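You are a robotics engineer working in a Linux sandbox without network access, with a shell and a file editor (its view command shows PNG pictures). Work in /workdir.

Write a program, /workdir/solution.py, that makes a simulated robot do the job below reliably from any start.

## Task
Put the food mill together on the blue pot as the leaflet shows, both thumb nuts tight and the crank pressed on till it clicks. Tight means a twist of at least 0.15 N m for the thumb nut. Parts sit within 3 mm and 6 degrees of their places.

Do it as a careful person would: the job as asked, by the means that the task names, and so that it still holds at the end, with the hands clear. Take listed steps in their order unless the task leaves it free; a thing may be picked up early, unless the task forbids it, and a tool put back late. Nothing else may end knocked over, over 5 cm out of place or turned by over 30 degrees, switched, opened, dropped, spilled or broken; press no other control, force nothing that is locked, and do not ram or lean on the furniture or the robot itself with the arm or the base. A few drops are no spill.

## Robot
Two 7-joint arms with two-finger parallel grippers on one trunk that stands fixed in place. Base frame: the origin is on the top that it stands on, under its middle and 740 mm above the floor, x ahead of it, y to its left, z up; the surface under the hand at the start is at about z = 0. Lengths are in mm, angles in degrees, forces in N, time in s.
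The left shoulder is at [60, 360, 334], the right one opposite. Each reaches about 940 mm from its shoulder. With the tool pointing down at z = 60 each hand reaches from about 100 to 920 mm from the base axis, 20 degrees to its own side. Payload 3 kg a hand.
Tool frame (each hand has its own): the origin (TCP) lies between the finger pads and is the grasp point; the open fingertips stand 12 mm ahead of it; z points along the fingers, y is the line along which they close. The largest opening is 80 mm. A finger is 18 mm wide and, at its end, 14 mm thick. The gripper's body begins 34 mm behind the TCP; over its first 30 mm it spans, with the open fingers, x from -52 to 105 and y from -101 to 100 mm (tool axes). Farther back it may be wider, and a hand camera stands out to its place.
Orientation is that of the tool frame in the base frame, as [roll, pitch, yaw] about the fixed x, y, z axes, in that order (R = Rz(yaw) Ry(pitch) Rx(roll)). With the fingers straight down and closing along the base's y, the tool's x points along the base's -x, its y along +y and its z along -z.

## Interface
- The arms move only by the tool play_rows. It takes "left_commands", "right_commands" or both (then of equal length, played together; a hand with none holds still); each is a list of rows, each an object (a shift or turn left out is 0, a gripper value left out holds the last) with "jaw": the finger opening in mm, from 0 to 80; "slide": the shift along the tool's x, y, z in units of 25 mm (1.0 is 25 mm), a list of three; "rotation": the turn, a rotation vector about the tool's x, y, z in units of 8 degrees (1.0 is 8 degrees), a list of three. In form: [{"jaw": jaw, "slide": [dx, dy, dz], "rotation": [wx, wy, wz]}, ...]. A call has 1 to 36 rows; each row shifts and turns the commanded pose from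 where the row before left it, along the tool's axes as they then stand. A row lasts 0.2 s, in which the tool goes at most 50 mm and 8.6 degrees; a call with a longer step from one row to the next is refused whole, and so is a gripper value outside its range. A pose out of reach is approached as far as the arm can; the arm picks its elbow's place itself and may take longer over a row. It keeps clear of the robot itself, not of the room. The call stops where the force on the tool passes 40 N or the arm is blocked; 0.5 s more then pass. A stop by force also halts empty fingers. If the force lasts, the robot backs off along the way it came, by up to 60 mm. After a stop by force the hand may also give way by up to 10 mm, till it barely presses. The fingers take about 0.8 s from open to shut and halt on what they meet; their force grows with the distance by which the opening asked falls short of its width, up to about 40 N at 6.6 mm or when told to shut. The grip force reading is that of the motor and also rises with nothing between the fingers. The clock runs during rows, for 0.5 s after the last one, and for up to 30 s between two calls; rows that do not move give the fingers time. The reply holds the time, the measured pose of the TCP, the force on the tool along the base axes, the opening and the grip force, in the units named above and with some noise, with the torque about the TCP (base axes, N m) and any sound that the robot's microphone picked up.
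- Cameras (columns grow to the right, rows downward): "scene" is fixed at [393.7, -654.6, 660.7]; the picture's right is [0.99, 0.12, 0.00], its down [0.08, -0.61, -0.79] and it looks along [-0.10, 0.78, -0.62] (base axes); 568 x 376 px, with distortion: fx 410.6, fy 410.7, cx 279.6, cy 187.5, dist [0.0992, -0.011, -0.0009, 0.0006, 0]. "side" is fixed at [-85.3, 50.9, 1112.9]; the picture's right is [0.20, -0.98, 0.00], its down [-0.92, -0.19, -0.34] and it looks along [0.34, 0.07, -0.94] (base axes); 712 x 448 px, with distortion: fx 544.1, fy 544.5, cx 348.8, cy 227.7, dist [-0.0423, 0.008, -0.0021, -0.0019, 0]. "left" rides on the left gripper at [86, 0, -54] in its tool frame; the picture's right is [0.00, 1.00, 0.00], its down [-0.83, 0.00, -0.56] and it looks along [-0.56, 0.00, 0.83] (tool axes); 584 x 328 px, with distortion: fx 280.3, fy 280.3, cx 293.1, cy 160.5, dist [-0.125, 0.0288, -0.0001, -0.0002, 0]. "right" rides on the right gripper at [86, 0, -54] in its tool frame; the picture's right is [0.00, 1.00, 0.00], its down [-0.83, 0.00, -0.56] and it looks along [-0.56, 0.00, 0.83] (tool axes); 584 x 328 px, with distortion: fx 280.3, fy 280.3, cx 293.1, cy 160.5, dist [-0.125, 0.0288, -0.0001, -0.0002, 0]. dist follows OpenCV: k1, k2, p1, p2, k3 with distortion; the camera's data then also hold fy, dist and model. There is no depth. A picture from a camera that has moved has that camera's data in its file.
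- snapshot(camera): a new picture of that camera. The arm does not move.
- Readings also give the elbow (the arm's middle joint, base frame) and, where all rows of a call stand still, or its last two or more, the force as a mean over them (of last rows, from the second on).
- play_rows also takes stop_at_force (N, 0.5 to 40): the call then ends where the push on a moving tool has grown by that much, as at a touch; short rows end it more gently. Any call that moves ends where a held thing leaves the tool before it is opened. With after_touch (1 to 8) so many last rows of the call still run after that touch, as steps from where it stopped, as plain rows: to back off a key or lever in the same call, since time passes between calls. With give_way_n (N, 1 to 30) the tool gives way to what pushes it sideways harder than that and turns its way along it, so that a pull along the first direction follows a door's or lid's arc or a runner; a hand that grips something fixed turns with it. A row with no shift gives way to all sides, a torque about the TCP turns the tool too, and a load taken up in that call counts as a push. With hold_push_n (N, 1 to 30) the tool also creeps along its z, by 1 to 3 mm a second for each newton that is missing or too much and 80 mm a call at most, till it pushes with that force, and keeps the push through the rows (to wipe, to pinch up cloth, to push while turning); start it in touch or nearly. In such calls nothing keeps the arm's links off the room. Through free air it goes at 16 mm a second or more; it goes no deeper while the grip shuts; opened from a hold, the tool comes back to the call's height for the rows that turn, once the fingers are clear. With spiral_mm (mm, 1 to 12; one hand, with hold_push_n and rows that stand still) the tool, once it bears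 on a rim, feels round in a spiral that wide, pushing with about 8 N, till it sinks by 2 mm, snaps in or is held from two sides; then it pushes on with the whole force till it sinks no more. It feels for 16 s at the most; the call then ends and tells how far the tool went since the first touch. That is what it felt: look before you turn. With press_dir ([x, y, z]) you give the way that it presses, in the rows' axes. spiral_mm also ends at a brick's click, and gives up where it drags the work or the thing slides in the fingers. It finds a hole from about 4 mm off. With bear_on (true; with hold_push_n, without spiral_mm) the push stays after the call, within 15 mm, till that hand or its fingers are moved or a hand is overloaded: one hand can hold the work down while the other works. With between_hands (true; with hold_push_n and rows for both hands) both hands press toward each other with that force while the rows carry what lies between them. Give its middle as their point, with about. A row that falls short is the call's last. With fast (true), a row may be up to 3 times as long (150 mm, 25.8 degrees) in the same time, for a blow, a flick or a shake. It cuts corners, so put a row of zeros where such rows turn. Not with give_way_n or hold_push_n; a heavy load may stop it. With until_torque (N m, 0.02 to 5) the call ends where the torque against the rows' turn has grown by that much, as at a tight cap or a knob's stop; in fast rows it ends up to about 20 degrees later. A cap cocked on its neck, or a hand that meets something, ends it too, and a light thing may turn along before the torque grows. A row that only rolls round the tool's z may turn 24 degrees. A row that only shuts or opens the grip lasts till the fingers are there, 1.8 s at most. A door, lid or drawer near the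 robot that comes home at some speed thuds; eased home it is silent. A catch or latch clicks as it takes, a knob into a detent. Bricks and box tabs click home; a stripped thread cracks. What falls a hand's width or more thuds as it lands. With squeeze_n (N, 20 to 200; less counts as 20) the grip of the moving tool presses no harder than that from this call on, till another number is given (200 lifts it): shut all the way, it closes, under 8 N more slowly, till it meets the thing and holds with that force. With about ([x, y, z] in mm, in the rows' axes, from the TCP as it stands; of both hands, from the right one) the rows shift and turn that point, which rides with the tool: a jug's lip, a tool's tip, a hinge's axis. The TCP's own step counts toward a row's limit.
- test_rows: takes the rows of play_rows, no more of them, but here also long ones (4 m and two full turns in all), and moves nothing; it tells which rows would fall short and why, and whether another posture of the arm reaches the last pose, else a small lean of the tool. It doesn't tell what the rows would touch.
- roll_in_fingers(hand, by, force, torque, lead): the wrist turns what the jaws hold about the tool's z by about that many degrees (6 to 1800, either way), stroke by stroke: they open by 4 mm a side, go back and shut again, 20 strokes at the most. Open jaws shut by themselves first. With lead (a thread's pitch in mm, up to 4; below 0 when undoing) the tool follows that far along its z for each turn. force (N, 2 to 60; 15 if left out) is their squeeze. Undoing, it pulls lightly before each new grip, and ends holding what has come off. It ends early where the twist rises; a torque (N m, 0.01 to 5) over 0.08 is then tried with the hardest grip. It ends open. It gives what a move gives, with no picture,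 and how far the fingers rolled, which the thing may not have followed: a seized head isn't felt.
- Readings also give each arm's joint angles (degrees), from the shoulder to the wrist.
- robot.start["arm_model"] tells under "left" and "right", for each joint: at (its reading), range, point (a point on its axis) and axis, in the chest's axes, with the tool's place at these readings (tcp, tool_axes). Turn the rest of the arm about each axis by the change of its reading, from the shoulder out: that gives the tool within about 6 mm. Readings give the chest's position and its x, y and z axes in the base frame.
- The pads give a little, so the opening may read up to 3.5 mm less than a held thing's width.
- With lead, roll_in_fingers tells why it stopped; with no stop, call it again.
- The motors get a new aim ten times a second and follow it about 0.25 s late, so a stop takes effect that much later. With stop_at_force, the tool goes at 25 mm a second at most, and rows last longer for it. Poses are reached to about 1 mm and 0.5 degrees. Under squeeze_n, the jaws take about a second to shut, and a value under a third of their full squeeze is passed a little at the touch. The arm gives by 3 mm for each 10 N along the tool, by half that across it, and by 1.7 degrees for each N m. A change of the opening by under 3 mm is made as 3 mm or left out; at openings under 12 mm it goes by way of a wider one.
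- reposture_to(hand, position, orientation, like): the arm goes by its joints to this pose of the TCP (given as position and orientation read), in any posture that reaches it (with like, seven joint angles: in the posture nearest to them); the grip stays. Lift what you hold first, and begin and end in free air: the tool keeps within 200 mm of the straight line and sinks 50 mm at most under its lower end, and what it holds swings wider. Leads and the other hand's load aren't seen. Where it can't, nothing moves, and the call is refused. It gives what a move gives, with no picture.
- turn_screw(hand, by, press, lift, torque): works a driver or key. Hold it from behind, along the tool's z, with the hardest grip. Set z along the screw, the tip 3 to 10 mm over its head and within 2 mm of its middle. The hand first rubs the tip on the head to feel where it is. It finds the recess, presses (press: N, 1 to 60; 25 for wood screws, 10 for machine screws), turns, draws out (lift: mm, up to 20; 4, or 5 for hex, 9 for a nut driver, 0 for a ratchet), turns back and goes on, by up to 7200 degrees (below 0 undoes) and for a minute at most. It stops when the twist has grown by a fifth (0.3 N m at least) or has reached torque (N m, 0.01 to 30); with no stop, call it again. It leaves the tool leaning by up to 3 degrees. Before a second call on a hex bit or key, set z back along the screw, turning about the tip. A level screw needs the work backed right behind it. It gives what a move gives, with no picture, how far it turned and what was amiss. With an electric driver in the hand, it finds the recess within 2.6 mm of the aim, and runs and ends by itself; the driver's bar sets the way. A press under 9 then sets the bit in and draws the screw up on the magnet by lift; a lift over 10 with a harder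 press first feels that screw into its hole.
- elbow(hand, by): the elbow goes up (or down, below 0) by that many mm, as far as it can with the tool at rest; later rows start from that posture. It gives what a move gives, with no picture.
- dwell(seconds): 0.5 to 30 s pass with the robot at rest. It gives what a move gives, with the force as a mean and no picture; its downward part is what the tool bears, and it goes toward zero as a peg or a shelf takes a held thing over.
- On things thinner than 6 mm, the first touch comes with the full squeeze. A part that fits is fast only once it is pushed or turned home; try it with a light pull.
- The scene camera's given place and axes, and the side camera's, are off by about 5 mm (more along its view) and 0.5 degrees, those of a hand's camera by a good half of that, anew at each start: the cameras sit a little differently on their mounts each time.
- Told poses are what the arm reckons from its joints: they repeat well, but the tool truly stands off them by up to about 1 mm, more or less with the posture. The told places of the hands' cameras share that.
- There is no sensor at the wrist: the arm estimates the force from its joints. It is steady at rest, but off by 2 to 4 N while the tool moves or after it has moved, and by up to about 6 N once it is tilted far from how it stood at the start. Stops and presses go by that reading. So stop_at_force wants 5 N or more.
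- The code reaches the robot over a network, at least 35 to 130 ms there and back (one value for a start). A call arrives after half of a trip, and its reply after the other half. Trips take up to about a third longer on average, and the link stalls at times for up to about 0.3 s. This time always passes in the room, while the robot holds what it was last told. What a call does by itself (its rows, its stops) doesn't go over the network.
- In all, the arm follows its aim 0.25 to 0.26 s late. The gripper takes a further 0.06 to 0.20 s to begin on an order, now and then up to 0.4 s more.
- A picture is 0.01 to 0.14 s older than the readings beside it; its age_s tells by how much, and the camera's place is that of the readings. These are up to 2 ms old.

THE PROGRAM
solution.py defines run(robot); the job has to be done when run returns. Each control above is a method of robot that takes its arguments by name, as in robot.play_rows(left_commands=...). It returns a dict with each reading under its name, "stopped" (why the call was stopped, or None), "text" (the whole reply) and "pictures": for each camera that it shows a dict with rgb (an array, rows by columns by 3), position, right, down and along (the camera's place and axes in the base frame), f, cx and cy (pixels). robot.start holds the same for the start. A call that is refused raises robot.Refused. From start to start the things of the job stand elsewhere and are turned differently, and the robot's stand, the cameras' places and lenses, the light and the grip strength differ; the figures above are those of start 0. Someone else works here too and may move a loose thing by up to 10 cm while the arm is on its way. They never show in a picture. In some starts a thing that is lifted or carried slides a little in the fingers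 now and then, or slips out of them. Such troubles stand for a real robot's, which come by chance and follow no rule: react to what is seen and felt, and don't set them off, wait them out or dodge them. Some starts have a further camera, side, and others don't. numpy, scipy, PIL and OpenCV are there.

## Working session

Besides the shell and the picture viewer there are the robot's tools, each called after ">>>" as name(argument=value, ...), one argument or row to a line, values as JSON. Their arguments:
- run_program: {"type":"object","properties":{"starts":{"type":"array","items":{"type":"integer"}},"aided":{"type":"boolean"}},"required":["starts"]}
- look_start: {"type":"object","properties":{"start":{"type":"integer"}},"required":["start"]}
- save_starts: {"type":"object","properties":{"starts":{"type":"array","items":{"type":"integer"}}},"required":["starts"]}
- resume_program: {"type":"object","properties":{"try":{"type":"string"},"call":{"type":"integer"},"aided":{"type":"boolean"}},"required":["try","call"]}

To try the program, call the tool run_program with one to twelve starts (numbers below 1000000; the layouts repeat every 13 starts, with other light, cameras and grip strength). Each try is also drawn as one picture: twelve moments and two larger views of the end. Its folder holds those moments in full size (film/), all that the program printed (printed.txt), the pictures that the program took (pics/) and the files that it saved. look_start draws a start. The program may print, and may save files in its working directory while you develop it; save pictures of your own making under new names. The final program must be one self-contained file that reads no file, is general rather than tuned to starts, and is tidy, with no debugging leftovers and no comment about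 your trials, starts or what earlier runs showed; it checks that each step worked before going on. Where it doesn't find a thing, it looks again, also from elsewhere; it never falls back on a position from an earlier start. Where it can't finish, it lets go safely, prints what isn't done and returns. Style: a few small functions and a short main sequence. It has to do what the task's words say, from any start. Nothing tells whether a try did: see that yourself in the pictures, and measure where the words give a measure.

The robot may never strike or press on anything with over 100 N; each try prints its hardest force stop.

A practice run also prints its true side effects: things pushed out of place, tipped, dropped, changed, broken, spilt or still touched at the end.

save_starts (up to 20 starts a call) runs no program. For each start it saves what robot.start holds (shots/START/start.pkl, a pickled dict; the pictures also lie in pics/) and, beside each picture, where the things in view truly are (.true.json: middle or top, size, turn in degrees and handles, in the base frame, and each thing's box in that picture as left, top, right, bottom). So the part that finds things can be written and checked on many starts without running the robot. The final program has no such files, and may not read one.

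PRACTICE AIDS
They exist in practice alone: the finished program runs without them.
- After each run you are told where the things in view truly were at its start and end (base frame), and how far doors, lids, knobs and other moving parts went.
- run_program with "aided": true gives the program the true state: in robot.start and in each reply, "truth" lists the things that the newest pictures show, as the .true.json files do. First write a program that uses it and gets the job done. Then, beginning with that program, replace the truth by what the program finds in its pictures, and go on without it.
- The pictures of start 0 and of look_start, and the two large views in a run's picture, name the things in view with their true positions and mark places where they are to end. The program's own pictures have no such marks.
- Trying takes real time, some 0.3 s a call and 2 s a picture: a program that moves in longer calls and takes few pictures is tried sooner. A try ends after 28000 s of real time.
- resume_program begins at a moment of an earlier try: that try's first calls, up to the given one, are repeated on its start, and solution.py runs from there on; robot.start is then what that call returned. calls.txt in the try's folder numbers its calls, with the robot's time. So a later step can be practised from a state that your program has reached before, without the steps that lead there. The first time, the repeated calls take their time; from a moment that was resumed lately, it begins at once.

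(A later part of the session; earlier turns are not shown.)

View /workdir/v/m.png

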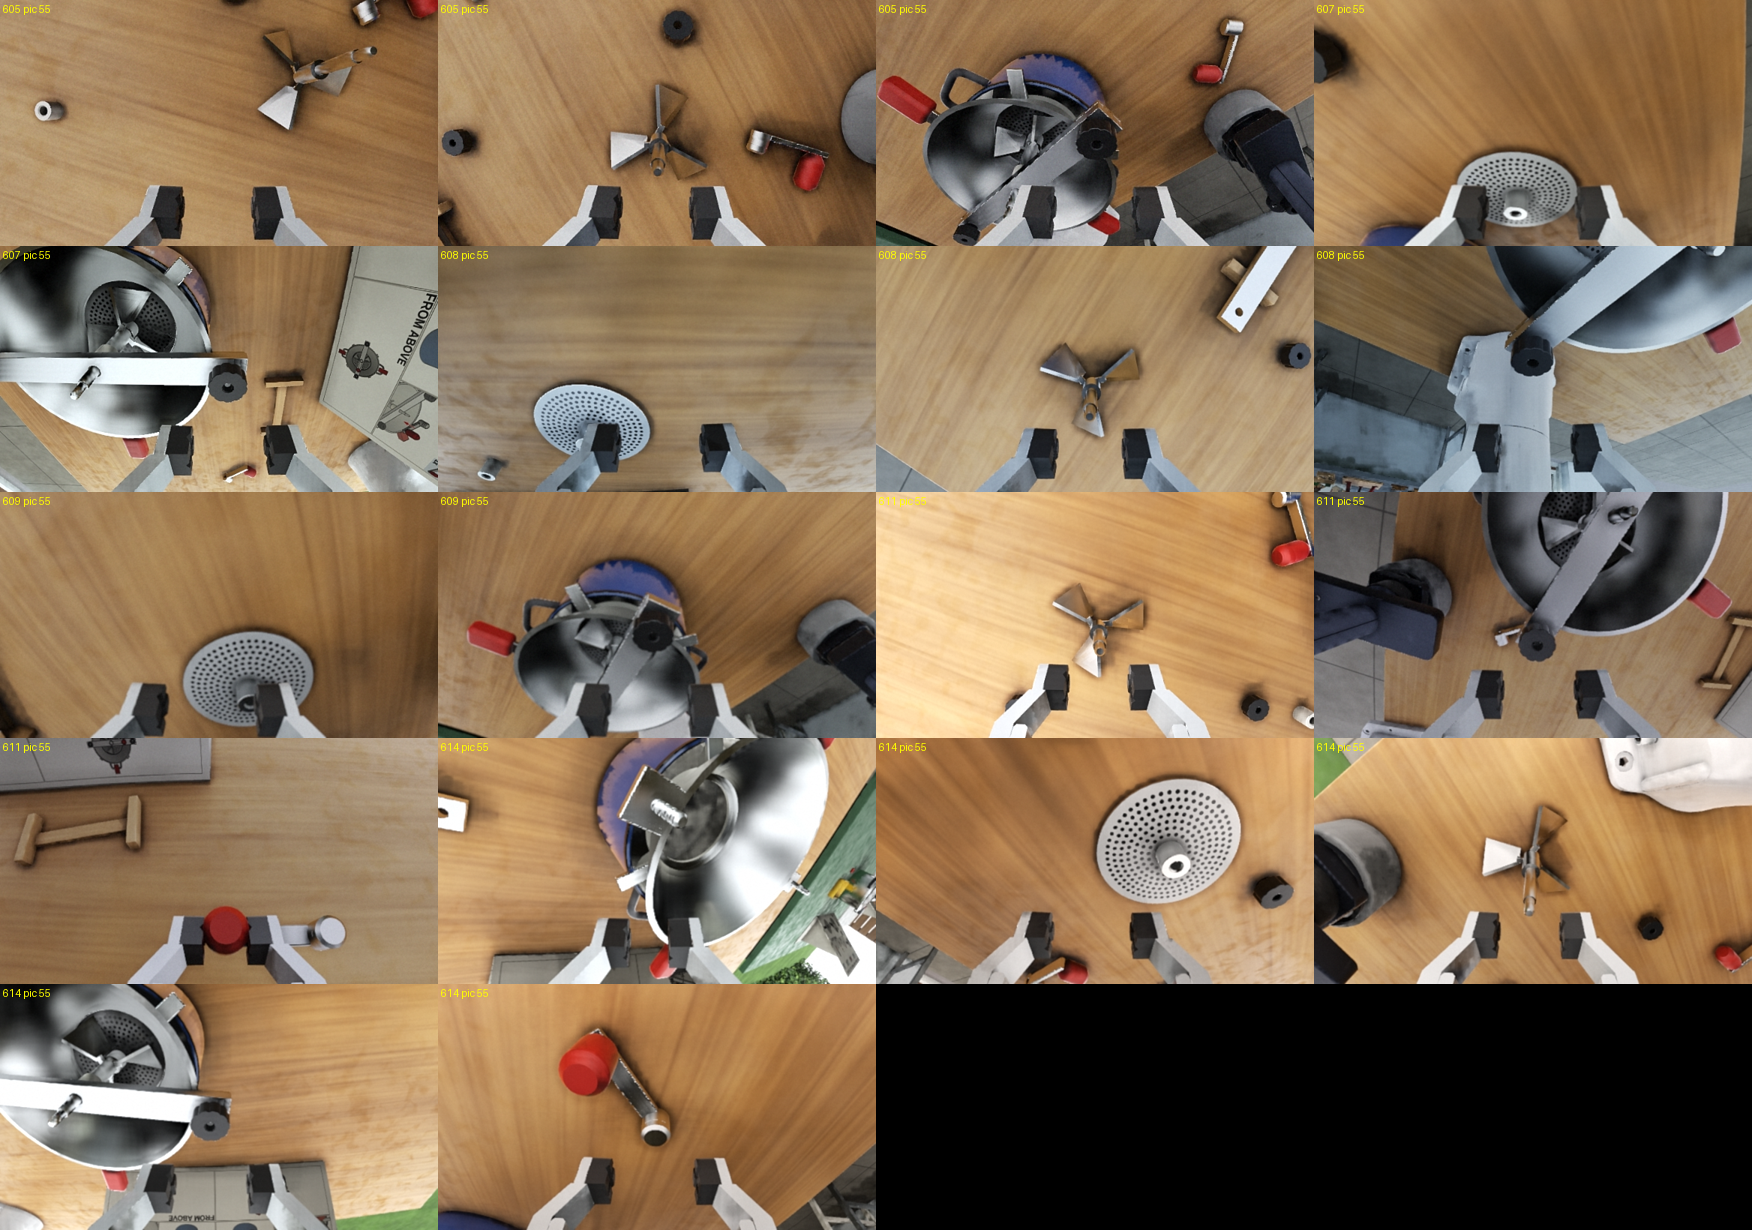

